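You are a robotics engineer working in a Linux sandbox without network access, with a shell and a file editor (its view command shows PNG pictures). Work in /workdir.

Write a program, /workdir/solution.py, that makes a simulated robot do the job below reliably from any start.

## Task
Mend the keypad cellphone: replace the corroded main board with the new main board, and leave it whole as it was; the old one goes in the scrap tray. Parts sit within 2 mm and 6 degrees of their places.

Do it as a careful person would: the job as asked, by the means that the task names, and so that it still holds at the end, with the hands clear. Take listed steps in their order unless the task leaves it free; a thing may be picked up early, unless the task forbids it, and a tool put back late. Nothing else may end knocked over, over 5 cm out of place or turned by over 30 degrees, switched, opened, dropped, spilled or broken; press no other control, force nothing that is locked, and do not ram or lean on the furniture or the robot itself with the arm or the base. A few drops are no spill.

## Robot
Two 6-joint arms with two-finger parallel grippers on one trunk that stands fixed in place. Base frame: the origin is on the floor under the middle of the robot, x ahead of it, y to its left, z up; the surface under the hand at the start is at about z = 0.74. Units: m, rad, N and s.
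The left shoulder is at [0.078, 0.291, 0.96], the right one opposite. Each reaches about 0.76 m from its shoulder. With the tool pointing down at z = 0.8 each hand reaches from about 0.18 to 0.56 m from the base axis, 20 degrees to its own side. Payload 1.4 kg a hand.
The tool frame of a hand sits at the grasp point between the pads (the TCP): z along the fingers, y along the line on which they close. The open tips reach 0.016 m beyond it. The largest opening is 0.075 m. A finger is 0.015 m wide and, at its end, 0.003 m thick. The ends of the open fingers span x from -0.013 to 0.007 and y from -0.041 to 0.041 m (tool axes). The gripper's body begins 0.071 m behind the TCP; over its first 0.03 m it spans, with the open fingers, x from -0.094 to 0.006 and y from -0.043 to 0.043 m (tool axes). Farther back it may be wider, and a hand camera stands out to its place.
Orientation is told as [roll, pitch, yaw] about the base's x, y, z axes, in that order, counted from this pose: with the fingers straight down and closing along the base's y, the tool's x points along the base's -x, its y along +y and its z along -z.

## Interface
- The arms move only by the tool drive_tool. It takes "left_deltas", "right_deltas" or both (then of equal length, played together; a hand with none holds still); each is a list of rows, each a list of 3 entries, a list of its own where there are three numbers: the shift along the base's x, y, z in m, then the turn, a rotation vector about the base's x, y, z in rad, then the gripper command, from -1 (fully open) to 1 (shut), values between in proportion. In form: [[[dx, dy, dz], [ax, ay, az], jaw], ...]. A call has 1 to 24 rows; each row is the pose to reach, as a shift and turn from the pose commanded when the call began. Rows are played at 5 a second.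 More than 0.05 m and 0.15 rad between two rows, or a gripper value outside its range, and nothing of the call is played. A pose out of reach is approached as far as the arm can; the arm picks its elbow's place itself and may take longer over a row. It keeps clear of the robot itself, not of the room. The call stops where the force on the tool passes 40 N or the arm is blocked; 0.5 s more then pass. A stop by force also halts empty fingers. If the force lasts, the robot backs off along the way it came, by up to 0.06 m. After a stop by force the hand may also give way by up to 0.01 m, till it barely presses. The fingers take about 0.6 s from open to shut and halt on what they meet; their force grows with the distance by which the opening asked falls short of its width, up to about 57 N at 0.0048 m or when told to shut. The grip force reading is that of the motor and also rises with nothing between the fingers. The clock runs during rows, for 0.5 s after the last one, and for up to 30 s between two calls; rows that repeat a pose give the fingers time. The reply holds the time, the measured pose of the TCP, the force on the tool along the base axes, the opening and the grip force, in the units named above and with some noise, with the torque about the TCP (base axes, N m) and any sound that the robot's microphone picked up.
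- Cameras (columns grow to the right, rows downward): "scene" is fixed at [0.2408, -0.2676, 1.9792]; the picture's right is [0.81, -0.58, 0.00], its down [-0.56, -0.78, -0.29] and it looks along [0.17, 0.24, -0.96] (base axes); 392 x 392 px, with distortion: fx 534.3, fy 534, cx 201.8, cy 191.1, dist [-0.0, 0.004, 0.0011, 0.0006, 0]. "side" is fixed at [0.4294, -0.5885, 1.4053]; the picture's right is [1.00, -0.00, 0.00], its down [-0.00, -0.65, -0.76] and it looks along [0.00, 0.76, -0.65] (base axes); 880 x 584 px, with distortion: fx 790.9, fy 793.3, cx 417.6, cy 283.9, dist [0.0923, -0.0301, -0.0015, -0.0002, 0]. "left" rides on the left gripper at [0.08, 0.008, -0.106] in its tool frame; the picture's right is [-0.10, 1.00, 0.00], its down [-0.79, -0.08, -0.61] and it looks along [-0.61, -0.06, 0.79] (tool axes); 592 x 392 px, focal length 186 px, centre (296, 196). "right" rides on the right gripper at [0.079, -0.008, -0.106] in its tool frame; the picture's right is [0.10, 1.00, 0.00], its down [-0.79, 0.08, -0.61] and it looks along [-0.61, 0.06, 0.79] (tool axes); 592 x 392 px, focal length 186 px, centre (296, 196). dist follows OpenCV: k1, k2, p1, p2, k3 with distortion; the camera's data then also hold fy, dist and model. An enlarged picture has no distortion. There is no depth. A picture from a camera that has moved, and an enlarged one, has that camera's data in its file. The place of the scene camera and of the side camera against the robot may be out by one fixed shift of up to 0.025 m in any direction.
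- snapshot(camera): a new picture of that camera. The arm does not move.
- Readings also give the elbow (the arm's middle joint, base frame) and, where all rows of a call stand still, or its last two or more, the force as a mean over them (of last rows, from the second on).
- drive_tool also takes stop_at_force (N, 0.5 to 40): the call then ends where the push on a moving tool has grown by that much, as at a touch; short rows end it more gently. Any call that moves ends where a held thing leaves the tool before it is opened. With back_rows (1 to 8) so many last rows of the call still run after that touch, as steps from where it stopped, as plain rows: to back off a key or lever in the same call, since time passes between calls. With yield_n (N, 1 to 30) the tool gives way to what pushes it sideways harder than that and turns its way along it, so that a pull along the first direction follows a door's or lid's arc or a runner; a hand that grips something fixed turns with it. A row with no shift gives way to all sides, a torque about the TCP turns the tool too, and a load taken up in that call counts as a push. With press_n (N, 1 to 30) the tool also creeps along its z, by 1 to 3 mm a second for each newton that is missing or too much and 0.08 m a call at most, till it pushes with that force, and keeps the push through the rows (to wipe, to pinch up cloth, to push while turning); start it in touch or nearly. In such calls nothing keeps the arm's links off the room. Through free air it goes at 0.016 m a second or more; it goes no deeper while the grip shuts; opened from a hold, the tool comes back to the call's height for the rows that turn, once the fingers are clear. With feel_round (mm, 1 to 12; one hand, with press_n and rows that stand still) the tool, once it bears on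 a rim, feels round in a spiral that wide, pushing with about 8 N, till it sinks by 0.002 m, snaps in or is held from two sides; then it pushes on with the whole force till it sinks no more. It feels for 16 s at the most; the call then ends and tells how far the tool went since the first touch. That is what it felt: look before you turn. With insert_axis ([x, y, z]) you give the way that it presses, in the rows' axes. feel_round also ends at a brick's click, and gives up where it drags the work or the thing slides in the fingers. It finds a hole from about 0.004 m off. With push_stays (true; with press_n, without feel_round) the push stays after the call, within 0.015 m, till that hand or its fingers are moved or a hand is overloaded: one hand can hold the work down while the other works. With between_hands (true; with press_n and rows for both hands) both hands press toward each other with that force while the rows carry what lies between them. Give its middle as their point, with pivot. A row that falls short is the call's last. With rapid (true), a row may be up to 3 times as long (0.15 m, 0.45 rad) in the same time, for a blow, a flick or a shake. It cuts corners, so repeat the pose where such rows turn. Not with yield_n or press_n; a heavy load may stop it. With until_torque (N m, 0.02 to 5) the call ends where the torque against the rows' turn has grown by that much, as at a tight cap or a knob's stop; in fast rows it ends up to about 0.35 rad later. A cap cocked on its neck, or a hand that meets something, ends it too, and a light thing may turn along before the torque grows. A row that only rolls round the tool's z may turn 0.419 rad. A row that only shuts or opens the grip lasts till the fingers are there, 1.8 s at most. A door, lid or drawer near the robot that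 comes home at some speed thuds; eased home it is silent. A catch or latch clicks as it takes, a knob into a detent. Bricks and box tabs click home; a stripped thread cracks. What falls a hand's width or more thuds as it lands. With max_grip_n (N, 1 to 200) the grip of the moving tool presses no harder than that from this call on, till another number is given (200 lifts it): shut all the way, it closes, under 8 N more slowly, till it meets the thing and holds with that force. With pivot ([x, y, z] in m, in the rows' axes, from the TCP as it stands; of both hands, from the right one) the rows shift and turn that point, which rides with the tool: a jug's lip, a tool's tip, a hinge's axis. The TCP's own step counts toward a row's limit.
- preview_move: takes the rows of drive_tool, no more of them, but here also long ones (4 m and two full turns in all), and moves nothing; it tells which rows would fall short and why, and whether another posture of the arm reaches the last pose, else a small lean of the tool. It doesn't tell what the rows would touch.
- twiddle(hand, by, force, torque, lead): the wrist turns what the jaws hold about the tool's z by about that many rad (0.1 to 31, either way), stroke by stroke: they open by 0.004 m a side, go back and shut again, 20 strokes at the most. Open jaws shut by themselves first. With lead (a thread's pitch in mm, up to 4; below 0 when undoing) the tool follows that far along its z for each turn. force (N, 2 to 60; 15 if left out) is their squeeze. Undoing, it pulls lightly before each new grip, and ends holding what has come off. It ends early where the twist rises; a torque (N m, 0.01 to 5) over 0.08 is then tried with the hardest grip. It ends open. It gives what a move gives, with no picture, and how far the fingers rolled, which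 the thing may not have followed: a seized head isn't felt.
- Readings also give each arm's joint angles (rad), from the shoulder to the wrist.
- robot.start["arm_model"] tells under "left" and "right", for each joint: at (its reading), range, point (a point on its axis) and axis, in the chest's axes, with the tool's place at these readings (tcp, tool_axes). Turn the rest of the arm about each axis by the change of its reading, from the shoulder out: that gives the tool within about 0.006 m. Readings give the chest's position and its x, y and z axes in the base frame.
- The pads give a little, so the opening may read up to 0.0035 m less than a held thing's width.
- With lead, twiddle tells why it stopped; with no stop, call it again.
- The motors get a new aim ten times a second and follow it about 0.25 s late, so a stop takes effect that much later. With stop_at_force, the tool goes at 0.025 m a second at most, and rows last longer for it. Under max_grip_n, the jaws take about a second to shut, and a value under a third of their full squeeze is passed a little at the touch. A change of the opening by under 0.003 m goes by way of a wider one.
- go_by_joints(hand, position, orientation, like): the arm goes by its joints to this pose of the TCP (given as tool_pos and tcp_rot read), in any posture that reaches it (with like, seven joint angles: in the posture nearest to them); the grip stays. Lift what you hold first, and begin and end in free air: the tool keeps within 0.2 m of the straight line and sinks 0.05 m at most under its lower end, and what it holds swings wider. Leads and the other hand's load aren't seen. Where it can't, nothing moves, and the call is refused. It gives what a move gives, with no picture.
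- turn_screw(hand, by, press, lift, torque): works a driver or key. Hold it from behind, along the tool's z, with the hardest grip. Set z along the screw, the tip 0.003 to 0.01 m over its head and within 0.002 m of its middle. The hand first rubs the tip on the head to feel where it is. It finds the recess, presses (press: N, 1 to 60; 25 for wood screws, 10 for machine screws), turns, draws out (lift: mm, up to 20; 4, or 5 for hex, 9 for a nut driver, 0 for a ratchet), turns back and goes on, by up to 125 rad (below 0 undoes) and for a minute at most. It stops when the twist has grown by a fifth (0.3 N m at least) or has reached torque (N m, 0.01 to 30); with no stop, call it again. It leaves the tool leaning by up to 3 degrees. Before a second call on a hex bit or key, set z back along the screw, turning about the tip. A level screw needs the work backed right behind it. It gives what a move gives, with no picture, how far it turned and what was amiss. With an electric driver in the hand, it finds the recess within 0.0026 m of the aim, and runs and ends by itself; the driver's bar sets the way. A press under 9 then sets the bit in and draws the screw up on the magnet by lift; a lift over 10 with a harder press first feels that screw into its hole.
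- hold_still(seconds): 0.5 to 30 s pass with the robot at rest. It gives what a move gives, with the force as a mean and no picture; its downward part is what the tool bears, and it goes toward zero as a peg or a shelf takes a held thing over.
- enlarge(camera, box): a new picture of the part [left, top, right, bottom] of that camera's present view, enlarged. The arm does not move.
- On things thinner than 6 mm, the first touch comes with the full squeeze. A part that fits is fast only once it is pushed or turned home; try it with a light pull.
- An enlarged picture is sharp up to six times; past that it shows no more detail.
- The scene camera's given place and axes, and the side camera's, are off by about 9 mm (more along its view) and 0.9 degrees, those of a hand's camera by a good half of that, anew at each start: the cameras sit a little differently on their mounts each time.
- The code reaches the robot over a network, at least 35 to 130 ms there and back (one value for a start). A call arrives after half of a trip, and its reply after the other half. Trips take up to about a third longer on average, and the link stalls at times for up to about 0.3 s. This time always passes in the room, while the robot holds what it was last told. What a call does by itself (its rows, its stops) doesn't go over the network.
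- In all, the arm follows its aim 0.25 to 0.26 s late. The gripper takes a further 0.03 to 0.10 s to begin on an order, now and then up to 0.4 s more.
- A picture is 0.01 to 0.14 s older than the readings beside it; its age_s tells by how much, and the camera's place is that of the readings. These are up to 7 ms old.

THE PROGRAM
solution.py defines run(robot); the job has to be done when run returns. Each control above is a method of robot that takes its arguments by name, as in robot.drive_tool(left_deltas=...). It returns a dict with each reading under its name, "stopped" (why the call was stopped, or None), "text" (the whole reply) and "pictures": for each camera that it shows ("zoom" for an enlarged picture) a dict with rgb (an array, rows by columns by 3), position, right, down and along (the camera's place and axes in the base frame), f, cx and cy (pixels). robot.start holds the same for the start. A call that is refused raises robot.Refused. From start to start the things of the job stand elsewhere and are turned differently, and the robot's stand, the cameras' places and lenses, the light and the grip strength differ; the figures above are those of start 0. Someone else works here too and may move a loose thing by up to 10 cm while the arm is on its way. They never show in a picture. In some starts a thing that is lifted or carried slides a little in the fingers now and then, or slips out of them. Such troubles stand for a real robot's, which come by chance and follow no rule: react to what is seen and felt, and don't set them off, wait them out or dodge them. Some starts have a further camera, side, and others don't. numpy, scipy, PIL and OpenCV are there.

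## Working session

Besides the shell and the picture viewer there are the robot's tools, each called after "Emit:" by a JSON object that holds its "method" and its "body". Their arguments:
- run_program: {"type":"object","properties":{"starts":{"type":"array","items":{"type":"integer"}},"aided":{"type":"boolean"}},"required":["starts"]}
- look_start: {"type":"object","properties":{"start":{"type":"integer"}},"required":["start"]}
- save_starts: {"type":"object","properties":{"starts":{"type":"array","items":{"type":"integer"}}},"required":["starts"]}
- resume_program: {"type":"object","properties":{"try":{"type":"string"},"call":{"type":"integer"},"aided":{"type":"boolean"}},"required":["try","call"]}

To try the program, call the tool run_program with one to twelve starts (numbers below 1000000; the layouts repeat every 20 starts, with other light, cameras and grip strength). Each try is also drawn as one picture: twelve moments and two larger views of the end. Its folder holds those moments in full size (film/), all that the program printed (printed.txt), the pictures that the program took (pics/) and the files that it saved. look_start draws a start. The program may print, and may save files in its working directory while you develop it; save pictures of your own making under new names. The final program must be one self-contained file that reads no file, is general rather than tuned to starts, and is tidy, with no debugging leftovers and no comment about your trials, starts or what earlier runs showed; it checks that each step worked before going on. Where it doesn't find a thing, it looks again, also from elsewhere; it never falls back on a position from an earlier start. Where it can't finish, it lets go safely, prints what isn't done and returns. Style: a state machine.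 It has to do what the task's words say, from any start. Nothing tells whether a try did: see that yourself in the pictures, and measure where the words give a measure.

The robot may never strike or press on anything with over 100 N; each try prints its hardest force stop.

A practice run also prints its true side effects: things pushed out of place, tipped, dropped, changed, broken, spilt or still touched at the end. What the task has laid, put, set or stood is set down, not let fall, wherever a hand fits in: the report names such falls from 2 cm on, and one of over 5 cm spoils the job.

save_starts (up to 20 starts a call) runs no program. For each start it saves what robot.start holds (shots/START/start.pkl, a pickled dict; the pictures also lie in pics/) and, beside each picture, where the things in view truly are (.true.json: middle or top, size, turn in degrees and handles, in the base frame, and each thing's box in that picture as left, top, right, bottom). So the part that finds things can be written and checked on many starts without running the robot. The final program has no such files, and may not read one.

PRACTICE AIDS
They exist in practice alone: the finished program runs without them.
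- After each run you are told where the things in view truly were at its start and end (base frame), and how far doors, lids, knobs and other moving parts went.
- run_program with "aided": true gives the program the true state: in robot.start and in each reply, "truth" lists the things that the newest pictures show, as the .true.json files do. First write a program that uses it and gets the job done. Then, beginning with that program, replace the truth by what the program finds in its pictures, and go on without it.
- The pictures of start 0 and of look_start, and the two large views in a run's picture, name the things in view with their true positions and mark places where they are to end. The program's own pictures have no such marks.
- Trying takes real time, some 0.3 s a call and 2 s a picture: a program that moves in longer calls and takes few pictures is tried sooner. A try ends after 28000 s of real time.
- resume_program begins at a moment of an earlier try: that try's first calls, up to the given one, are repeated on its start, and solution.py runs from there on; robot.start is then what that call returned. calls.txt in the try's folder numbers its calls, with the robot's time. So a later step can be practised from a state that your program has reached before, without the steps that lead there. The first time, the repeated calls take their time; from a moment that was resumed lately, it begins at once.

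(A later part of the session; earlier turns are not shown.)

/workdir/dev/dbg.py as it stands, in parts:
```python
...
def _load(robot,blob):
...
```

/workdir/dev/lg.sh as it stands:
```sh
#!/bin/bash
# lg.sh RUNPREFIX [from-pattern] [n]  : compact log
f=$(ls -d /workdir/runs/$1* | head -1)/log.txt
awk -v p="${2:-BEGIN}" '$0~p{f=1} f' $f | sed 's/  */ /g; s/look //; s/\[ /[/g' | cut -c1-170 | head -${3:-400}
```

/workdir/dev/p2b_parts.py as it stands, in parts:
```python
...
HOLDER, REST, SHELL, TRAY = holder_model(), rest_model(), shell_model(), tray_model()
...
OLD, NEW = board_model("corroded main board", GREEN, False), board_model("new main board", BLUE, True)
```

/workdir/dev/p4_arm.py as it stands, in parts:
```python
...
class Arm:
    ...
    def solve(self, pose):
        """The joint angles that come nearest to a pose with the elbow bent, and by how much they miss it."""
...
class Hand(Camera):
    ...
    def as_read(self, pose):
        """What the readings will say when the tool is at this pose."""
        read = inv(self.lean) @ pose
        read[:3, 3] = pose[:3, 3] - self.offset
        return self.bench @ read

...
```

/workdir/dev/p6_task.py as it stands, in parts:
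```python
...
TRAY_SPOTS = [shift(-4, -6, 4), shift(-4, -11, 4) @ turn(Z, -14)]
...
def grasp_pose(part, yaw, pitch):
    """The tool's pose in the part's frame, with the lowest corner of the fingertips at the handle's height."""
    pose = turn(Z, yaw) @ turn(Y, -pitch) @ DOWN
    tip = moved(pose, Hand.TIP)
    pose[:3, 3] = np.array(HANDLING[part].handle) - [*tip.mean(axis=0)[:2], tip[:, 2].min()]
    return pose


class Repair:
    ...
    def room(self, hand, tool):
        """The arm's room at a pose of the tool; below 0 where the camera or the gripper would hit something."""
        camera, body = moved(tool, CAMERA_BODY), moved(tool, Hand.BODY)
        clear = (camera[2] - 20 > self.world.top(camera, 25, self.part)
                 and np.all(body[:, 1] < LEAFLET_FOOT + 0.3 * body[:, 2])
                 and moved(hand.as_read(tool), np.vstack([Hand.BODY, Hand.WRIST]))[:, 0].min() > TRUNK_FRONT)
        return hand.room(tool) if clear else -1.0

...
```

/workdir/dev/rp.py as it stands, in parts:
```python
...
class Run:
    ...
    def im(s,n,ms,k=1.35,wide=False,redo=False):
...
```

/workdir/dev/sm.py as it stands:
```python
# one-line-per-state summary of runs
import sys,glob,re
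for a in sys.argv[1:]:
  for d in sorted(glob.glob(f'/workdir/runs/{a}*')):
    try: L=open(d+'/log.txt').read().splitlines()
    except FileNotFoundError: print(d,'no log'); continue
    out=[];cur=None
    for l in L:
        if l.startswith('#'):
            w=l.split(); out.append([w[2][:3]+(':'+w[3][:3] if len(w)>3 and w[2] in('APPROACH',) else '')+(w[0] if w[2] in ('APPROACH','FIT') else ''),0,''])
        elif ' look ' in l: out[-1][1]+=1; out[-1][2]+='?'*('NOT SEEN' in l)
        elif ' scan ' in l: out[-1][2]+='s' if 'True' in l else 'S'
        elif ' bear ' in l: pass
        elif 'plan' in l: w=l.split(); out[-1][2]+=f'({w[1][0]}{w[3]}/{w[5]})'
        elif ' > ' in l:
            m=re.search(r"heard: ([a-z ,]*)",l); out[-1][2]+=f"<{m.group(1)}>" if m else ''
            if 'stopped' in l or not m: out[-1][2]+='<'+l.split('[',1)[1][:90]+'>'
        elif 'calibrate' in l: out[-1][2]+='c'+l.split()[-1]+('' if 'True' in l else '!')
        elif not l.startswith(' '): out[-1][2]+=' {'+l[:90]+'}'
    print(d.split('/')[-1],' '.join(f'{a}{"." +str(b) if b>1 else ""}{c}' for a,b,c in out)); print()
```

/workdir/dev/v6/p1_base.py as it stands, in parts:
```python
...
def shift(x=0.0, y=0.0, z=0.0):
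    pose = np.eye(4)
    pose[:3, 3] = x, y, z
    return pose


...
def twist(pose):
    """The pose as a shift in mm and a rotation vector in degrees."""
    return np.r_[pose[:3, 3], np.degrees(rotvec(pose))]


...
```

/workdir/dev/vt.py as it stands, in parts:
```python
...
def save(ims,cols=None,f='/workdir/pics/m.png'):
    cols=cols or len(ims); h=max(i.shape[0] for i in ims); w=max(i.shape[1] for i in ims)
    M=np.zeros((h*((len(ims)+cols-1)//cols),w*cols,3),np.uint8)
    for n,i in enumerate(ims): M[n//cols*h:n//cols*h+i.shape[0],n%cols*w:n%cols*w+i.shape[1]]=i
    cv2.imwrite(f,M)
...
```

Emit:
{"method": "run_program", "body": {"starts": [62,65,68,69,70,57,59,54,52,42,44,46], "aided": true}}

```text
start 62: the program ran to its end; ended at 3934 s after 2439 calls; force stops 0; side effects: none; picture: runs/032_start62/film.png
truly, at the start (base frame, m): new main board middle [0.598, 0.055, 0.76], turned -45.0 degrees; front shell middle [0.503, 0.151, 0.771], turned -45.0 degrees; orange back cover middle [0.503, 0.151, 0.78], turned -45.0 degrees; scrap top [0.683, -0.03, 0.752], turned -45.0 degrees; phone holder middle [0.503, 0.151, 0.758], turned -45.0 degrees; repair board middle [0.489, 0.136, 0.748], turned -45.0 degrees; repair leaflet middle [0.674, 0.319, 0.873], turned -48.0 degrees
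truly, at the end (base frame, m): new main board middle [0.598, 0.055, 0.76], turned -45.0 degrees; keypad phone battery middle [0.432, 0.194, 0.759], turned -28.0 degrees; loudspeaker middle [0.465, 0.254, 0.763], turned -28.0 degrees; front shell middle [0.503, 0.15, 0.771], turned -45.0 degrees; inner frame middle [0.443, 0.215, 0.759], turned -28.0 degrees; orange back cover middle [0.375, 0.288, 0.756], turned -45.0 degrees; corroded main board middle [0.503, 0.15, 0.776], turned -45.0 degrees; scrap top [0.683, -0.03, 0.752], turned -45.0 degrees; phone holder middle [0.503, 0.15, 0.758], turned -45.0 degrees; repair board middle [0.489, 0.136, 0.748], turned -45.0 degrees
Not in place: corroded main board, new main board, inner fra

start 65: the program ran to its end; ended at 407 s after 415 calls; force stops 0; side effects: none; picture: runs/032_start65/film.png
truly, at the start (base frame, m): new main board middle [0.457, 0.055, 0.76], turned -45.0 degrees; front shell middle [0.361, 0.151, 0.771], turned -45.0 degrees; orange back cover middle [0.361, 0.151, 0.78], turned -45.0 degrees; scrap top [0.542, -0.029, 0.752], turned -45.0 degrees; phone holder middle [0.361, 0.151, 0.758], turned -45.0 degrees; repair board middle [0.347, 0.137, 0.748], turned -45.0 degrees; repair leaflet middle [0.512, 0.332, 0.873], turned -45.0 degrees; scrap tray middle [0.542, -0.029, 0.76], turned -45.0 degrees
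truly, at the end (base frame, m): new main board middle [0.361, 0.151, 0.776], turned -45.0 degrees; keypad phone battery middle [0.345, 0.134, 0.779], turned -45.0 degrees; front shell middle [0.361, 0.151, 0.771], turned -45.0 degrees; inner frame middle [0.361, 0.151, 0.778], turned -45.0 degrees; orange back cover middle [0.361, 0.151, 0.78], turned -45.0 degrees; corroded main board middle [0.541, -0.034, 0.756], turned -45.0 degrees; scrap top [0.542, -0.03, 0.752], turned -45.0 degrees; repair leaflet middle [0.512, 0.332, 0.873], turned -45.0 degrees; phone holder middle [0.361, 0.151, 0.758], turned -45.0 degrees; repair board middle [0.347, 0.137, 0.748], turned -45.0 degrees
The phone has its new main board and is closed; the corroded

start 68: the program ran to its end; ended at 493 s after 431 calls; force stops 0; side effects: none; picture: runs/032_start68/film.png
truly, at the start (base frame, m): new main board middle [0.528, -0.016, 0.76], turned -45.0 degrees; front shell middle [0.432, 0.08, 0.771], turned -45.0 degrees; orange back cover middle [0.432, 0.08, 0.78], turned -45.0 degrees; scrap top [0.612, -0.1, 0.752], turned -45.0 degrees; repair board middle [0.418, 0.066, 0.748], turned -45.0 degrees; phone holder middle [0.432, 0.08, 0.758], turned -45.0 degrees; scrap tray middle [0.612, -0.1, 0.76], turned -45.0 degrees; repair leaflet middle [0.593, 0.258, 0.873], turned -45.0 degrees
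truly, at the end (base frame, m): new main board middle [0.433, 0.08, 0.776], turned -45.0 degrees; keypad phone battery middle [0.416, 0.063, 0.779], turned -45.0 degrees; loudspeaker middle [0.464, 0.111, 0.78], turned -45.0 degrees; front shell middle [0.433, 0.079, 0.771], turned -45.0 degrees; inner frame middle [0.433, 0.079, 0.778], turned -45.0 degrees; orange back cover middle [0.433, 0.079, 0.78], turned -45.0 degrees; corroded main board middle [0.608, -0.105, 0.756], turned -45.0 degrees; scrap top [0.613, -0.101, 0.752], turned -45.0 degrees; phone holder middle [0.433, 0.079, 0.758], turned -45.0 degrees; repair leaflet middle [0.593, 0.258, 0.873], turned -45.0 degrees; repair board middle [0.418, 0.065, 0.748], turned -45.0 degrees
reach: the fingers don't get round the back cover
The phone has its new main board and is closed; the corroded

start 69: the program ran to its end; ended at 395 s after 382 calls; force stops 0; side effects: none; picture: runs/032_start69/film.png
truly, at the start (base frame, m): new main board middle [0.528, -0.015, 0.76], turned -45.0 degrees; front shell middle [0.432, 0.08, 0.771], turned -45.0 degrees; orange back cover middle [0.432, 0.08, 0.78], turned -45.0 degrees; scrap top [0.612, -0.1, 0.752], turned -45.0 degrees; repair board middle [0.418, 0.066, 0.748], turned -45.0 degrees; phone holder middle [0.432, 0.08, 0.758], turned -45.0 degrees; scrap tray middle [0.612, -0.1, 0.76], turned -45.0 degrees; repair leaflet middle [0.592, 0.245, 0.873], turned -44.0 degrees
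truly, at the end (base frame, m): new main board middle [0.432, 0.081, 0.776], turned -45.0 degrees; keypad phone battery middle [0.416, 0.064, 0.779], turned -45.0 degrees; loudspeaker middle [0.464, 0.112, 0.78], turned -45.0 degrees; front shell middle [0.432, 0.08, 0.771], turned -45.0 degrees; inner frame middle [0.432, 0.08, 0.778], turned -45.0 degrees; orange back cover middle [0.432, 0.08, 0.78], turned -45.0 degrees; corroded main board middle [0.609, -0.101, 0.756], turned -45.0 degrees; scrap top [0.612, -0.1, 0.752], turned -45.0 degrees; phone holder middle [0.432, 0.08, 0.758], turned -45.0 degrees; repair leaflet middle [0.592, 0.245, 0.873], turned -44.0 degrees; repair board middle [0.418, 0.066, 0.748], turned -45.0 degrees
The phone has its new main board and is closed; the corroded

start 70: the program ran to its end; ended at 494 s after 509 calls; force stops 0; side effects: none; picture: runs/032_start70/film.png
truly, at the start (base frame, m): new main board middle [0.528, -0.016, 0.76], turned -45.0 degrees; front shell middle [0.432, 0.08, 0.771], turned -45.0 degrees; orange back cover middle [0.432, 0.08, 0.78], turned -45.0 degrees; scrap top [0.612, -0.1, 0.752], turned -45.0 degrees; phone holder middle [0.432, 0.08, 0.758], turned -45.0 degrees; repair board middle [0.418, 0.066, 0.748], turned -45.0 degrees; repair leaflet middle [0.581, 0.276, 0.873], turned -49.0 degrees; scrap tray middle [0.612, -0.1, 0.76], turned -45.0 degrees
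truly, at the end (base frame, m): new main board middle [0.433, 0.08, 0.776], turned -45.0 degrees; keypad phone battery middle [0.416, 0.064, 0.779], turned -45.0 degrees; loudspeaker middle [0.464, 0.112, 0.78], turned -45.0 degrees; front shell middle [0.432, 0.08, 0.771], turned -45.0 degrees; inner frame middle [0.432, 0.08, 0.778], turned -45.0 degrees; orange back cover middle [0.432, 0.08, 0.78], turned -45.0 degrees; corroded main board middle [0.613, -0.105, 0.756], turned -45.0 degrees; scrap top [0.612, -0.101, 0.752], turned -45.0 degrees; repair leaflet middle [0.581, 0.276, 0.873], turned -49.0 degrees; phone holder middle [0.432, 0.08, 0.758], turned -45.0 degrees; repair board middle [0.418, 0.066, 0.748], turned -45.0 degrees
reach: the fingers don't get round the inner frame
reach: the fingers don't get round the inner frame
The phone has its new main board and is closed; the corroded

start 57: the program ran to its end; ended at 432 s after 395 calls; force stops 0; side effects: none; picture: runs/032_start57/film.png
truly, at the start (base frame, m): new main board middle [0.528, -0.016, 0.76], turned -45.0 degrees; front shell middle [0.432, 0.08, 0.771], turned -45.0 degrees; orange back cover middle [0.432, 0.08, 0.78], turned -45.0 degrees; scrap top [0.612, -0.1, 0.752], turned -45.0 degrees; phone holder middle [0.432, 0.08, 0.758], turned -45.0 degrees; repair board middle [0.418, 0.066, 0.748], turned -45.0 degrees; repair leaflet middle [0.597, 0.246, 0.873], turned -43.0 degrees; scrap tray middle [0.612, -0.1, 0.76], turned -45.0 degrees
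truly, at the end (base frame, m): new main board middle [0.433, 0.08, 0.776], turned -45.0 degrees; keypad phone battery middle [0.416, 0.064, 0.779], turned -45.0 degrees; loudspeaker middle [0.464, 0.111, 0.78], turned -45.0 degrees; front shell middle [0.432, 0.08, 0.771], turned -45.0 degrees; inner frame middle [0.432, 0.08, 0.778], turned -45.0 degrees; orange back cover middle [0.432, 0.08, 0.78], turned -45.0 degrees; corroded main board middle [0.608, -0.103, 0.756], turned -45.0 degrees; scrap top [0.612, -0.1, 0.752], turned -45.0 degrees; phone holder middle [0.432, 0.08, 0.758], turned -45.0 degrees; repair board middle [0.418, 0.066, 0.748], turned -45.0 degrees; repair leaflet middle [0.597, 0.246, 0.873], turned -43.0 degrees
The phone has its new main board and is closed; the corroded

start 59: the program ran to its end; ended at 379 s after 372 calls; force stops 0; side effects: none; picture: runs/032_start59/film.png
truly, at the start (base frame, m): new main board middle [0.492, 0.02, 0.76], turned -45.0 degrees; front shell middle [0.397, 0.115, 0.771], turned -45.0 degrees; orange back cover middle [0.397, 0.115, 0.78], turned -45.0 degrees; scrap top [0.577, -0.065, 0.752], turned -45.0 degrees; phone holder middle [0.397, 0.115, 0.758], turned -45.0 degrees; repair board middle [0.383, 0.101, 0.748], turned -45.0 degrees; repair leaflet middle [0.564, 0.275, 0.873], turned -46.0 degrees; scrap tray middle [0.577, -0.065, 0.76], turned -45.0 degrees
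truly, at the end (base frame, m): new main board middle [0.396, 0.115, 0.776], turned -45.0 degrees; keypad phone battery middle [0.381, 0.099, 0.779], turned -45.0 degrees; loudspeaker middle [0.429, 0.147, 0.78], turned -45.0 degrees; front shell middle [0.397, 0.115, 0.771], turned -45.0 degrees; inner frame middle [0.397, 0.115, 0.778], turned -45.0 degrees; orange back cover middle [0.397, 0.115, 0.78], turned -45.0 degrees; corroded main board middle [0.573, -0.068, 0.756], turned -45.0 degrees; scrap top [0.577, -0.065, 0.752], turned -45.0 degrees; phone holder middle [0.397, 0.115, 0.758], turned -45.0 degrees; repair board middle [0.383, 0.101, 0.748], turned -45.0 degrees; repair leaflet middle [0.564, 0.275, 0.873], turned -46.0 degrees
The phone has its new main board and is closed; the corroded

start 54: the program ran to its end; ended at 411 s after 385 calls; force stops 0; side effects: none; picture: runs/032_start54/film.png
truly, at the start (base frame, m): new main board middle [0.528, -0.015, 0.76], turned -45.0 degrees; front shell middle [0.432, 0.08, 0.771], turned -45.0 degrees; orange back cover middle [0.432, 0.08, 0.78], turned -45.0 degrees; scrap top [0.612, -0.1, 0.752], turned -45.0 degrees; phone holder middle [0.432, 0.08, 0.758], turned -45.0 degrees; repair board middle [0.418, 0.066, 0.748], turned -45.0 degrees; repair leaflet middle [0.602, 0.248, 0.873], turned -43.0 degrees; scrap tray middle [0.612, -0.1, 0.76], turned -45.0 degrees
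truly, at the end (base frame, m): new main board middle [0.432, 0.081, 0.776], turned -45.0 degrees; keypad phone battery middle [0.416, 0.064, 0.779], turned -46.0 degrees; loudspeaker middle [0.464, 0.112, 0.78], turned -45.0 degrees; front shell middle [0.432, 0.08, 0.771], turned -45.0 degrees; inner frame middle [0.432, 0.08, 0.778], turned -45.0 degrees; orange back cover middle [0.432, 0.08, 0.78], turned -45.0 degrees; corroded main board middle [0.607, -0.103, 0.756], turned -45.0 degrees; scrap top [0.612, -0.1, 0.752], turned -45.0 degrees; phone holder middle [0.432, 0.08, 0.758], turned -45.0 degrees; repair board middle [0.418, 0.066, 0.748], turned -45.0 degrees; repair leaflet middle [0.602, 0.248, 0.873], turned -43.0 degrees
The phone has its new main board and is closed; the corroded

start 52: the program ran to its end; ended at 1112 s after 758 calls; force stops 0; side effects: none; picture: runs/032_start52/film.png
truly, at the start (base frame, m): new main board middle [0.598, -0.015, 0.76], turned -45.0 degrees; front shell middle [0.503, 0.08, 0.771], turned -45.0 degrees; orange back cover middle [0.503, 0.08, 0.78], turned -45.0 degrees; scrap top [0.683, -0.1, 0.752], turned -45.0 degrees; phone holder middle [0.503, 0.08, 0.758], turned -45.0 degrees; repair board middle [0.489, 0.066, 0.748], turned -45.0 degrees; repair leaflet middle [0.671, 0.249, 0.873], turned -42.0 degrees; scrap tray middle [0.683, -0.1, 0.76], turned -45.0 degrees
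truly, at the end (base frame, m): new main board middle [0.502, 0.08, 0.776], turned -45.0 degrees; keypad phone battery middle [0.486, 0.064, 0.779], turned -45.0 degrees; loudspeaker middle [0.534, 0.112, 0.78], turned -45.0 degrees; front shell middle [0.503, 0.08, 0.771], turned -45.0 degrees; inner frame middle [0.503, 0.08, 0.778], turned -45.0 degrees; orange back cover middle [0.503, 0.08, 0.78], turned -45.0 degrees; corroded main board middle [0.679, -0.102, 0.756], turned -45.0 degrees; scrap top [0.683, -0.1, 0.752], turned -45.0 degrees; phone holder middle [0.503, 0.08, 0.758], turned -45.0 degrees; repair board middle [0.489, 0.066, 0.748], turned -45.0 degrees
e inner frame isn't found
approach: the inner frame isn't found
approach: the inner frame isn't found
approach: the inner frame isn't found
The phone has its new main board and is closed; the corroded

start 42: the program ran to its end; ended at 528 s after 492 calls; force stops 0; side effects: none; picture: runs/032_start42/film.png
truly, at the start (base frame, m): new main board middle [0.598, 0.055, 0.76], turned -45.0 degrees; front shell middle [0.503, 0.151, 0.771], turned -45.0 degrees; orange back cover middle [0.503, 0.151, 0.78], turned -45.0 degrees; scrap top [0.683, -0.03, 0.752], turned -45.0 degrees; phone holder middle [0.503, 0.151, 0.758], turned -45.0 degrees; repair board middle [0.489, 0.136, 0.748], turned -45.0 degrees; repair leaflet middle [0.674, 0.319, 0.873], turned -48.0 degrees
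truly, at the end (base frame, m): new main board middle [0.503, 0.151, 0.776], turned -45.0 degrees; keypad phone battery middle [0.486, 0.134, 0.779], turned -45.0 degrees; loudspeaker middle [0.534, 0.182, 0.78], turned -45.0 degrees; front shell middle [0.503, 0.151, 0.771], turned -45.0 degrees; inner frame middle [0.503, 0.151, 0.778], turned -45.0 degrees; orange back cover middle [0.503, 0.151, 0.78], turned -45.0 degrees; corroded main board middle [0.677, -0.036, 0.756], turned -59.0 degrees; scrap top [0.683, -0.03, 0.752], turned -45.0 degrees; phone holder middle [0.503, 0.151, 0.758], turned -45.0 degrees; repair board middle [0.489, 0.136, 0.748], turned -45.0 degrees
The phone has its new main board and is closed; the corroded

start 44: the program ran to its end; ended at 380 s after 391 calls; force stops 0; side effects: none; picture: runs/032_start44/film.png
truly, at the start (base frame, m): new main board middle [0.457, 0.055, 0.76], turned -45.0 degrees; front shell middle [0.361, 0.151, 0.771], turned -45.0 degrees; orange back cover middle [0.361, 0.151, 0.78], turned -45.0 degrees; scrap top [0.542, -0.029, 0.752], turned -45.0 degrees; phone holder middle [0.361, 0.151, 0.758], turned -45.0 degrees; repair board middle [0.347, 0.137, 0.748], turned -45.0 degrees; repair leaflet middle [0.539, 0.315, 0.873], turned -48.0 degrees; scrap tray middle [0.542, -0.029, 0.76], turned -45.0 degrees
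truly, at the end (base frame, m): new main board middle [0.361, 0.151, 0.776], turned -45.0 degrees; keypad phone battery middle [0.345, 0.134, 0.779], turned -45.0 degrees; loudspeaker middle [0.393, 0.183, 0.78], turned -45.0 degrees; front shell middle [0.361, 0.151, 0.771], turned -45.0 degrees; inner frame middle [0.361, 0.151, 0.778], turned -45.0 degrees; orange back cover middle [0.361, 0.151, 0.78], turned -45.0 degrees; corroded main board middle [0.539, -0.034, 0.756], turned -45.0 degrees; scrap top [0.542, -0.03, 0.752], turned -45.0 degrees; phone holder middle [0.361, 0.151, 0.758], turned -45.0 degrees; repair board middle [0.347, 0.137, 0.748], turned -45.0 degrees; repair leaflet middle [0.539, 0.315, 0.873], turned -48.0 degrees
The phone has its new main board and is closed; the corroded

start 46: the program ran to its end; ended at 452 s after 399 calls; force stops 0; side effects: none; picture: runs/032_start46/film.png
truly, at the start (base frame, m): new main board middle [0.598, -0.015, 0.76], turned -45.0 degrees; front shell middle [0.503, 0.08, 0.771], turned -45.0 degrees; orange back cover middle [0.503, 0.08, 0.78], turned -45.0 degrees; scrap top [0.683, -0.1, 0.752], turned -45.0 degrees; phone holder middle [0.503, 0.08, 0.758], turned -45.0 degrees; repair board middle [0.489, 0.066, 0.748], turned -45.0 degrees; repair leaflet middle [0.657, 0.256, 0.873], turned -47.0 degrees
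truly, at the end (base frame, m): new main board middle [0.503, 0.081, 0.776], turned -45.0 degrees; keypad phone battery middle [0.486, 0.064, 0.779], turned -45.0 degrees; loudspeaker middle [0.534, 0.112, 0.78], turned -45.0 degrees; front shell middle [0.503, 0.08, 0.771], turned -45.0 degrees; inner frame middle [0.503, 0.08, 0.778], turned -45.0 degrees; orange back cover middle [0.503, 0.08, 0.78], turned -45.0 degrees; corroded main board middle [0.677, -0.102, 0.756], turned -45.0 degrees; scrap top [0.683, -0.1, 0.752], turned -45.0 degrees; phone holder middle [0.503, 0.08, 0.758], turned -45.0 degrees; repair board middle [0.489, 0.066, 0.748], turned -45.0 degrees
The phone has its new main board and is closed; the corroded
```

```bash
cd /workdir/dev; python3 sm.py '032*62' '032*52' | cut -c1-2000; ./lg.sh 032_start62 "SLIP" 70 | cut -c1-150
```

```text
032_start62 BEGss APP:cov#10(l90/0)c0.95/107 REA.3 GRI CAR.2<pop> SET REL APP:fra#48(l90/3) REA.4 GRI CAR.2<pop> SET REL APP:old#88(r90/51)c0.90/100 REA.3 GRI CAR {SLIP [70.5  5.  59.1]} {carry: the corroded main board slipped out of the fingers} REC SEE?s APP:old#125(l90/3)?s APP:old#134(r90/48) REA.5 GRI CAR.2 SET REL APP:old#185(l90/3) REA.3 GRI CAR.2 SET REL APP:old#220(l90/3) REA.3 GRI CAR.2 SET REL APP:old#249(l90/6) REA.3 GRI CAR.2 SET REL APP:old#287(l90/3) REA.3 GRI CAR.2 SET REL APP:old#317(l90/3) REA.3 GRI CAR.2 SET REL APP:old#349(l90/3) REA.3 GRI CAR.2 SET REL APP:old#379(l90/3) REA.3 GRI CAR.2 SET REL APP:old#411(l90/3) REA.3 GRI CAR<'stopped in row 9 (left hand): the held thing left the tool; the commanded pose is now the> {carry: the corroded main board slipped out of the fingers} REC SEE APP:old#428(l0/6) REA.3 GRI CAR.2 SET REL APP:old#461(l90/3) REA.3 GRI CAR.2 SET REL APP:old#495(l90/3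) REA.3 GRI CAR<'stopped in row 15 (left hand): the held thing left the tool; the commanded pose is now th> {carry: the corroded main board slipped out of the fingers} REC SEE?s APP:old#519(l90/3) REA.3 GRI CAR.2 SET REL APP:old#554(l90/3) REA.3 GRI CAR.2 SET REL APP:old#586(l90/3) REA.3 GRI CAR.3 SET REL APP:old#621(l90/3) REA.4 GRI CAR.2 SET REL APP:old#655(l90/3) REA.3 GRI CAR.2 SET REL APP:old#690(l90/3) REA.3 GRI CAR.2 SET REL APP:old#721(l90/3) REA.3 GRI CAR.2 SET REL APP:old#755(l90/3) REA.3 GRI CAR.2 SET REL APP:old#790(l90/3) REA.3 GRI CAR.2 SET REL APP:old#822(l90/3) REA.3 GRI CAR.2 SET REL APP:old#854(l90/3) REA.3 GRI CAR.2 SET REL APP:old#884(l90/3) REA.3 GRI CAR.2 SET REL APP:old#916(l90/3) REA.3 GRI CAR.2 SET REL APP:old#951(l90/3) REA.3 GRI CAR.2 SET REL APP:old#983(l90/3) REA.3 GRI CAR.2 SET REL APP:old#1016(l90/3) REA.3 GRI CAR.2 SET REL APP:old#1052(l90/3) REA.3 GRI CAR.3 SET REL APP:old#1082(l90/3) REA.3 GRI CAR.2 SET REL APP:old#1115(l90/3) REA.3 GRI CAR.2 SET REL APP:old#1145(l90/3) REA.3 GRI CAR.2 SET REL APP:old#1175(l90/3) REA.3 GRI CAR.2 SET

032_start52 BEGss APP:cov#10(l90/0)c0.90/102 REA.3 GRI CAR<pop> {SLIP [-67.8   0.2  70.8]} {carry: the back cover slipped out of the fingers} REC SEE?Ss APP:cov#47(l90/0) REA.4 GRI CAR.2 SET REL APP:fra#91(l90/12) REA.3 GRI CAR.2<pop> SET REL APP:old#128(r90/51)c0.95/109 REA.3? GRI? CAR.2s SET REL INSss APP:new#176(r90/42) REA.3 GRI CAR.3 FIT#210.8 SET PRE REL APP:new#234(l0/12) APP:fra#238(l90/15) REA.3 GRI CAR.2 {SLIP [ 0.9 13.1 59.6]} {carry: the inner frame slipped out of the fingers} REC SEE?SSSSSSSSSS {seek: the inner frame isn't found} REC APP:fra#300(l90/15)?SSSSSSSSSS {approach: the inner frame isn't found} REC APP:fra#326(l90/15)?SSSSSSSSSS {approach: the inner frame isn't found} REC APP:fra#351(l90/15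)?SSSSSSSSSS {approach: the inner frame isn't found} REC APP:fra#375(l-90/0)?S<'left hand out of reach, approached as far as the arm can: row 1 (row 1: joint 4 at its en>SSSSSSSSS {approach: the inner frame isn't found} REC APP:fra#403(r90/36)?SSSSSSSSSS {approach: the inner frame isn't found} REC APP:fra#429(l90/15)?SSSSSSSSSS {approach: the inner frame isn't found} REC APP:fra#455(l-90/0)?S<'left hand out of reach, approached as far as the arm can: row 15 (row 15: joint 4 at its ><'left hand out of reach, approached as far as the arm can: row 4 (row 4: joint 4 at its en>SSSSSSSSS {approach: the inner frame isn't found} REC APP:fra#483(r90/36)?SSSSSSSSSS {approach: the inner frame isn't found} REC APP:fra#509(l90/15)?SSSSSSSSSS {approach: the inner frame isn't found} REC APP:fra#534(l-90/0)?S<'left hand out of reach, approached as far as the arm can: row 15 (row 15: joint 4 at its >SSSSSSSSS {approach: the inner frame isn't found} REC APP:fra#562(r90/36)?SSSSSSSSSS {approach: the inner frame isn't found} REC APP:fra#587(l90/15)?SSSSSSSSSS {approach: the inner frame isn't found} REC APP:fra#612(l-90/0)?S<"left hand out of reach, approached as far as the arm can: row 15 (row 15: the arm can't t>s APP:fra#623(r90/36) REA.4 GRI CAR.2 FIT#659.5 SET.6<snap> PRE RE

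SLIP [70.5 5. 59.1]
carry: the corroded main board slipped out of the fingers
#118 t=153 RECOVER old scrap
#121 t=156 SEEK old scrap
 #123 old b0.75/167 p0.07/8 [70.1 -1.1 0. 0. 0. -3.5] tool [-0.2 19.4 63.9] lag 8 Fz 0.3 NOT SEEN
 #125 scan right old True 0.61/67 [47.7 -29.6 18.5 2.8 -1. -179.9]
#125 t=156 APPROACH old scrap
 plan left yaw 90 pitch 3 room [0.22, 0.26] 8 0.0
 #132 old b0.94/200 p0.30/40 [47.7 -29.6 18.5 2.8 -1. -179.9] tool [1. 15. 32.7] lag -2 Fz 0.7 NOT SEEN
 #134 scan left old True 0.90/130 [51.1 -2.7 10.9 -0.2 29.1 -0. ]
#134 t=194 APPROACH old scrap
 plan right yaw 90 pitch 48 room [0.22, 0.27] 12 0.0
 #143 old b0.69/154 p0.85/140 [50.6 -1.8 9.9 0.2 28.7 -0.2] tool [-15.3 18.6 33.6] lag -0 Fz 0.1 
#143 t=237 REACH old clear
 #148 old b0.70/149 p0.83/109 [51.5 -3.6 10.5 -0.1 28.5 -0. ] tool [-3.8 18.9 14.2] lag -4 Fz 1.8 
 #152 old b0.77/154 p0.84/118 [51.5 -3.5 10.6 -0.1 28.2 -0.1] tool [0.5 18.4 16.2] lag -3 Fz 1.3 
 #156 old b0.66/127 p0.84/103 [50.7 -3.2 10.5 -0. 28.4 0.1] tool [4.5 17.5 11. ] lag -4 Fz -0.4 
 #161 old b0.63/123 p0.80/85 [51.5 -3. 10.6 0. 28.3 0. ] tool [0.2 17.3 6.6] lag 2 Fz -1.6 
 #163 old b0.66/125 p0.81/88 [51.6 -3.2 10.6 0. 28.3 0. ] tool [0.1 17.3 6.7] lag 2 Fz -1.6 
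#163 t=255 GRIP old clear
 #167 old b0.66/122 p0.87/80 [51.9 -2.3 10.8 0.2 27.5 0.3] tool [0.2 18.4 8.3] lag -2 Fz 0.0 
#167 t=262 CARRY old clear
 #172 old b0.65/141 p0.85/80 [51.5 0.4 41.7 -1.2 0.1 0.6] tool [0.1 18.3 8.5] lag 7 Fz -1.3 
 #174 old b0.86/168 p0.79/75 [0.7 -1.8 17. -0.4 -0.4 0.6] tool [0.1 18.1 8.7] lag 7 Fz 0.3 
#174 t=271 SET_DOWN old clear
#182 t=279 RELEASE old clear
#185 t=282 APPROACH old scrap
 plan left yaw 90 pitch 3 room [0.24, 0.85] 12 0.0
 #188 old b0.80/167 p0.88/137 [-0. -0.6 -0. -0.4 -0.2 0.1] tool [0.6 18.2 41.2] lag -1 Fz -0.2 
#188 t=312 REACH old clear
 #193 old b0.83/127 p0.88/113 [-0.1 -0.6 -0. -0.1 -0. 0.1] tool [-0.3 17.6 13. ] lag 1 Fz -0.2 
 #196 old b0.84/125 p0.89/109 [-0.1 -0.6 -0.1 -0.1 0. 0.1] tool [-0. 18. 6.1] lag -0 Fz 0.1 
 #198 old b0.84/127 p0.88/108 [-0.1 -0.6 -0.1 -0.1 0.2 0.2] tool [-0.2 17.9 4. ] lag -1 Fz 2.0 
#198 t=321 GRIP old clear
 #201 old b0.84/127 p0.92/83 [0.3 -0.8 -0. -0.1 0.3 0.2] tool [-0.1 18.4 2.4] lag -1 Fz 1.4 
#201 t=324 CARRY old clear
 #204 old b0.84/120 p0.92/82 [-0.4 -1.1 13.4 0.2 0.2 0.3] tool [-0.1 18.5 2.5] lag 7 Fz -0.5 
 #208 old b0.00/0 p0.92/82 [-264.3 4.4 39.6 -0.4 0.2 -0. ] tool [-0.1 18.3 2.6] lag 2 Fz 0.5 
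#208 t=332 SET_DOWN old clear
#217 t=341 RELEASE old clear
#220 t=345 APPROACH old scrap
 plan left yaw 90 pitch 3 room [0.83, 0.25] 12 0.0
 #222 old b0.00/0 p0.88/130 [-264.5 4.9 -2.1 0.5 1. -0.3] tool [-0.5 19.2 35.7] lag 3 Fz -0.4 
#222 t=368 REACH old clear
 #226 old b0.00/0 p0.87/112 [-264.4 4.7 -2.3 0.6 0.9 -0.1] tool [0. 18.7 14.4] lag -1 Fz 1.3 
 #228 old b0.00/0 p0.86/105 [-264.2 4.7 -2. 0.6 0.9 -0.1] tool [-0.3 18.2 6.4] lag -1 Fz 1.2 
 #230 old b0.00/0 p0.88/106 [-264.3 4.8 -2. 0.6 1. -0.1] tool [0.6 19.3 2.9] lag -1 Fz 1.7 
#230 t=374 GRIP old clear
 #233 old b0.00/0 p0.87/80 [-262.8 4.7 -2.2 0.7 0.9 -0.5] tool [-0. 19.6 2.6] lag -3 Fz 4.1 
#233 t=377 CARRY old clear
 #236 old b0.00/0 p0.88/81 [-263.8 4.8 38.6 -0.3 0.8 -0.4] tool [-0.1 19.6 2.6] lag 3 Fz -1.8 
 #239 old b0.81/117 p0.91/83 [0.3 -0.2 17.8 0.6 -0.1 -0. ] tool [-0.1 19.8 2.4] lag -1 Fz 0.3 
#239 t=386 SET_DOWN old clear
#246 t=394 RELEASE old clear
#249 t=397 APPROACH old scrap
 plan left yaw 90 pitch 6 room [0.27, 0.79] 12 0.0
 #251 old b0.84/145 p0.92/135 [2.1 0.7 5.2 0.2 -0.2 -0.2] tool [0.5 19. 34.1] lag 5 Fz -0.6 
#251 t=423 REACH old clear
 #255 old b0.85/130 p0.91/118 [2.2 0.7 5.1 0.2 -0.3 -0.3] tool [-0.4 18.7 16. ] lag -0 Fz 0.2 
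 #260 old b0.84/124 p0.90/111 [2.2 1.6 4.9 -0.2 -0.3 -0.3] tool [-0.7 17. 5.3] lag 5 Fz 0.4 
 #264 old b0.85/123 p0.91/109 [2.3 1.6 5. -0.2 -0.2 -0.2] tool [0.7 18. 2.7] lag -1 Fz 1.6 
#264 t=434 GRIP old clear
 #267 old b0.84/123 p0.93/84 [2.8 1.3 4.9 -0.2 0.1 -0. ] tool [-0.1 17.9 2.8] lag -3 Fz 1.9 
#267 t=437 CARRY old clear
 #271 old b0.84/120 p0.92/83 [0.6 0.6 12.4 -0.3 0.1 0.1] tool [-0.1 18. 2.6] lag 9 Fz -1.7 
 #275 old b0.00/0 p0.93/84 [-265.6 5.5 39.2 0.1 -0. -0.2] tool [-0.1 17.7 3.1] lag 1 Fz 2.1 
#275 t=446 SET_DOWN old clear
#284 t=455 RELEASE old clear
#287 t=459 APPROACH old scrap
 plan left yaw 90 pitch 3 room [0.84, 0.25] 12 0.0
```

```bash
cd /workdir/dev; cat mkres.py; cat > ld.py <<'EOF'
# load a logged state offline: s=load('032_start62',185,'approach')
import pickle,glob,builtins
for f in 'p1_base p2a_model p2b_parts p3_vision p4_arm p5_world p6_task dbg'.split(): exec(open(f'/workdir/dev/{f}.py').read())
print=builtins.print
def load(run,n,state):
    global _START
    d=f'/workdir/runs/{run}'; _START=pickle.load(open(d+'/start.pkl','rb'))
    class R: start=_START; Refused=Exception
    blob=pickle.load(open(d+'/states.pkl','rb'))[n,state]
    s=_load(R,blob)
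    return s
EOF
python3 - <<'EOF'
exec(open('ld.py').read())
for n in (88,185):
    s=load('032_start62',n,'approach'); w=s.world; h=s.hands[1]
    print(n,'tray',twist(w[TRAY]),'old',twist(w[OLD]),'bench',twist(h.bench),'off',h.offset,'lean',twist(h.lean)[3:])
    s.part=OLD
    for yaw in (90,0):
      for pitch in range(39,64,3):
        g=grasp_pose(OLD,yaw,pitch); out=[]
        for p in [w[OLD]]+[w[TRAY]@q for q in TRAY_SPOTS]:
            for lift in (0,32):
                t=shift(z=lift)@p@g; a,m=h.arm.solve(h.as_read(t)); out.append(f'{s.room(h,t):5.2f}/{m:4.1f}')
        if yaw==90: print(yaw,pitch,*out)
EOF
```

```text
# mkres.py RUNDIR call state -> res.py (append after dbg.py)
import sys,pickle,glob
d=glob.glob('/workdir/runs/'+sys.argv[1])[0]; S=pickle.load(open(d+'/states.pkl','rb'))
open('res.py','w').write(f"\n_RESUME=({sys.argv[3]!r},{S[int(sys.argv[2]),sys.argv[3]]!r})\n_START=pickle.loads({open(d+'/start.pkl','rb').read()!r})\n")
88 tray [265.    7.6   0.    0.    0.    1.8] old [-0.2  0.4 24.   0.   0.   0. ] bench [491.8 136.5 745.    0.    0.  -44.9] off [  0.1 -16.1  -3.6] lean [0. 0. 0.]
90 39  0.08/ 0.4  0.05/ 0.4 -1.00/43.1 -1.00/44.7 -1.00/34.3 -1.00/35.9
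90 42  0.15/ 0.2  0.13/ 0.1 -1.00/168.5 -1.00/36.3 -1.00/20.5 -1.00/27.3
90 45  0.21/ 0.2  0.20/ 0.1 -1.00/169.7 -1.00/167.7 -1.00/173.5 -1.00/12.5
90 48  0.28/ 0.3  0.26/ 0.1 -1.00/172.3 -1.00/170.1 -1.00/ 2.6 -1.00/65.9
90 51  0.34/ 0.4  0.33/ 0.2 -1.00/ 9.0 -1.00/ 6.7  0.06/ 0.1  0.05/ 0.1
90 54  0.40/ 0.0  0.39/ 0.3 -1.00/ 0.2  0.02/ 0.1 -1.00/ 0.1  0.11/ 0.5
90 57  0.46/ 0.0  0.45/ 0.0 -1.00/ 0.0  0.08/ 0.3 -1.00/ 0.0  0.17/ 0.5
90 60  0.51/ 0.1  0.51/ 0.0 -1.00/ 0.0  0.12/ 0.2 -1.00/ 0.1  0.22/ 0.0
90 63 -1.00/ 0.3  0.56/ 0.1 -1.00/ 0.0  0.17/ 0.3 -1.00/ 0.1  0.27/ 0.0
185 tray [265.    7.6   0.    0.    0.    1.8] old [ 0.2  2.1 27.3  0.6  0.  -0.2] bench [491.8 136.5 745.    0.    0.  -44.9] off [  5.  -18.4  -5.7] lean [ 0.2 -4.4  2.8]
90 39  0.06/ 0.5  0.04/ 0.5 -1.00/46.6 -1.00/48.2 -1.00/38.9 -1.00/40.6
90 42  0.13/ 0.2  0.11/ 0.1 -1.00/34.0 -1.00/39.5 -1.00/30.1 -1.00/31.6
90 45  0.20/ 0.2  0.18/ 0.1 -1.00/168.9 -1.00/26.5 -1.00/171.1 -1.00/23.3
90 48  0.27/ 0.2  0.25/ 0.1 -1.00/170.9 -1.00/168.8 -1.00/132.3 -1.00/152.5
90 51  0.33/ 0.3  0.31/ 0.1 -1.00/ 8.5 -1.00/173.1  0.03/ 0.2  0.02/ 0.2
90 54  0.39/ 0.0  0.38/ 0.2 -1.00/ 0.5 -1.00/ 0.8 -1.00/ 0.1  0.09/ 0.5
90 57  0.44/ 0.0  0.44/ 0.4 -1.00/ 0.0  0.06/ 0.3 -1.00/ 0.0  0.14/ 0.3
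90 60  0.49/ 0.1  0.49/ 0.0 -1.00/ 0.4  0.12/ 0.2 -1.00/ 0.0  0.20/ 0.4
90 63 -1.00/ 0.2  0.54/ 0.1 -1.00/ 0.5  0.16/ 0.2 -1.00/ 0.1  0.25/ 0.0
```

```bash
cd /workdir/dev; ./lg.sh 032_start52 "SLIP .0.9" 18 | cut -c1-150; python3 - <<'EOF'
from rp import *
R=Run('032_start52')
rs=[r for r in R.rec if 270<=r['n']<=300 and r['model'] in('frame','bare')]
for r in rs: print(r['n'],r['model'],round(r['support'],2),r['count'])
save([R.im(r['n'],r['model'],1.2) for r in rs[1:5]],2)
EOF
```

```text
270 frame 0.91 280
277 frame 0.39 122
278 frame 0.37 113
279 frame 0.37 114
282 frame 0.38 103
283 frame 0.34 93
285 frame 0.33 96
286 frame 0.31 90
287 frame 0.34 86
288 frame 0.29 74
289 frame 0.34 99
290 frame 0.32 93
291 frame 0.35 94
292 frame 0.34 91
293 frame 0.26 69
294 frame 0.18 51
295 frame 0.31 78
296 frame 0.31 78
297 frame 0.32 93
298 frame 0.3 89
299 frame 0.31 81
300 frame 0.3 77
```

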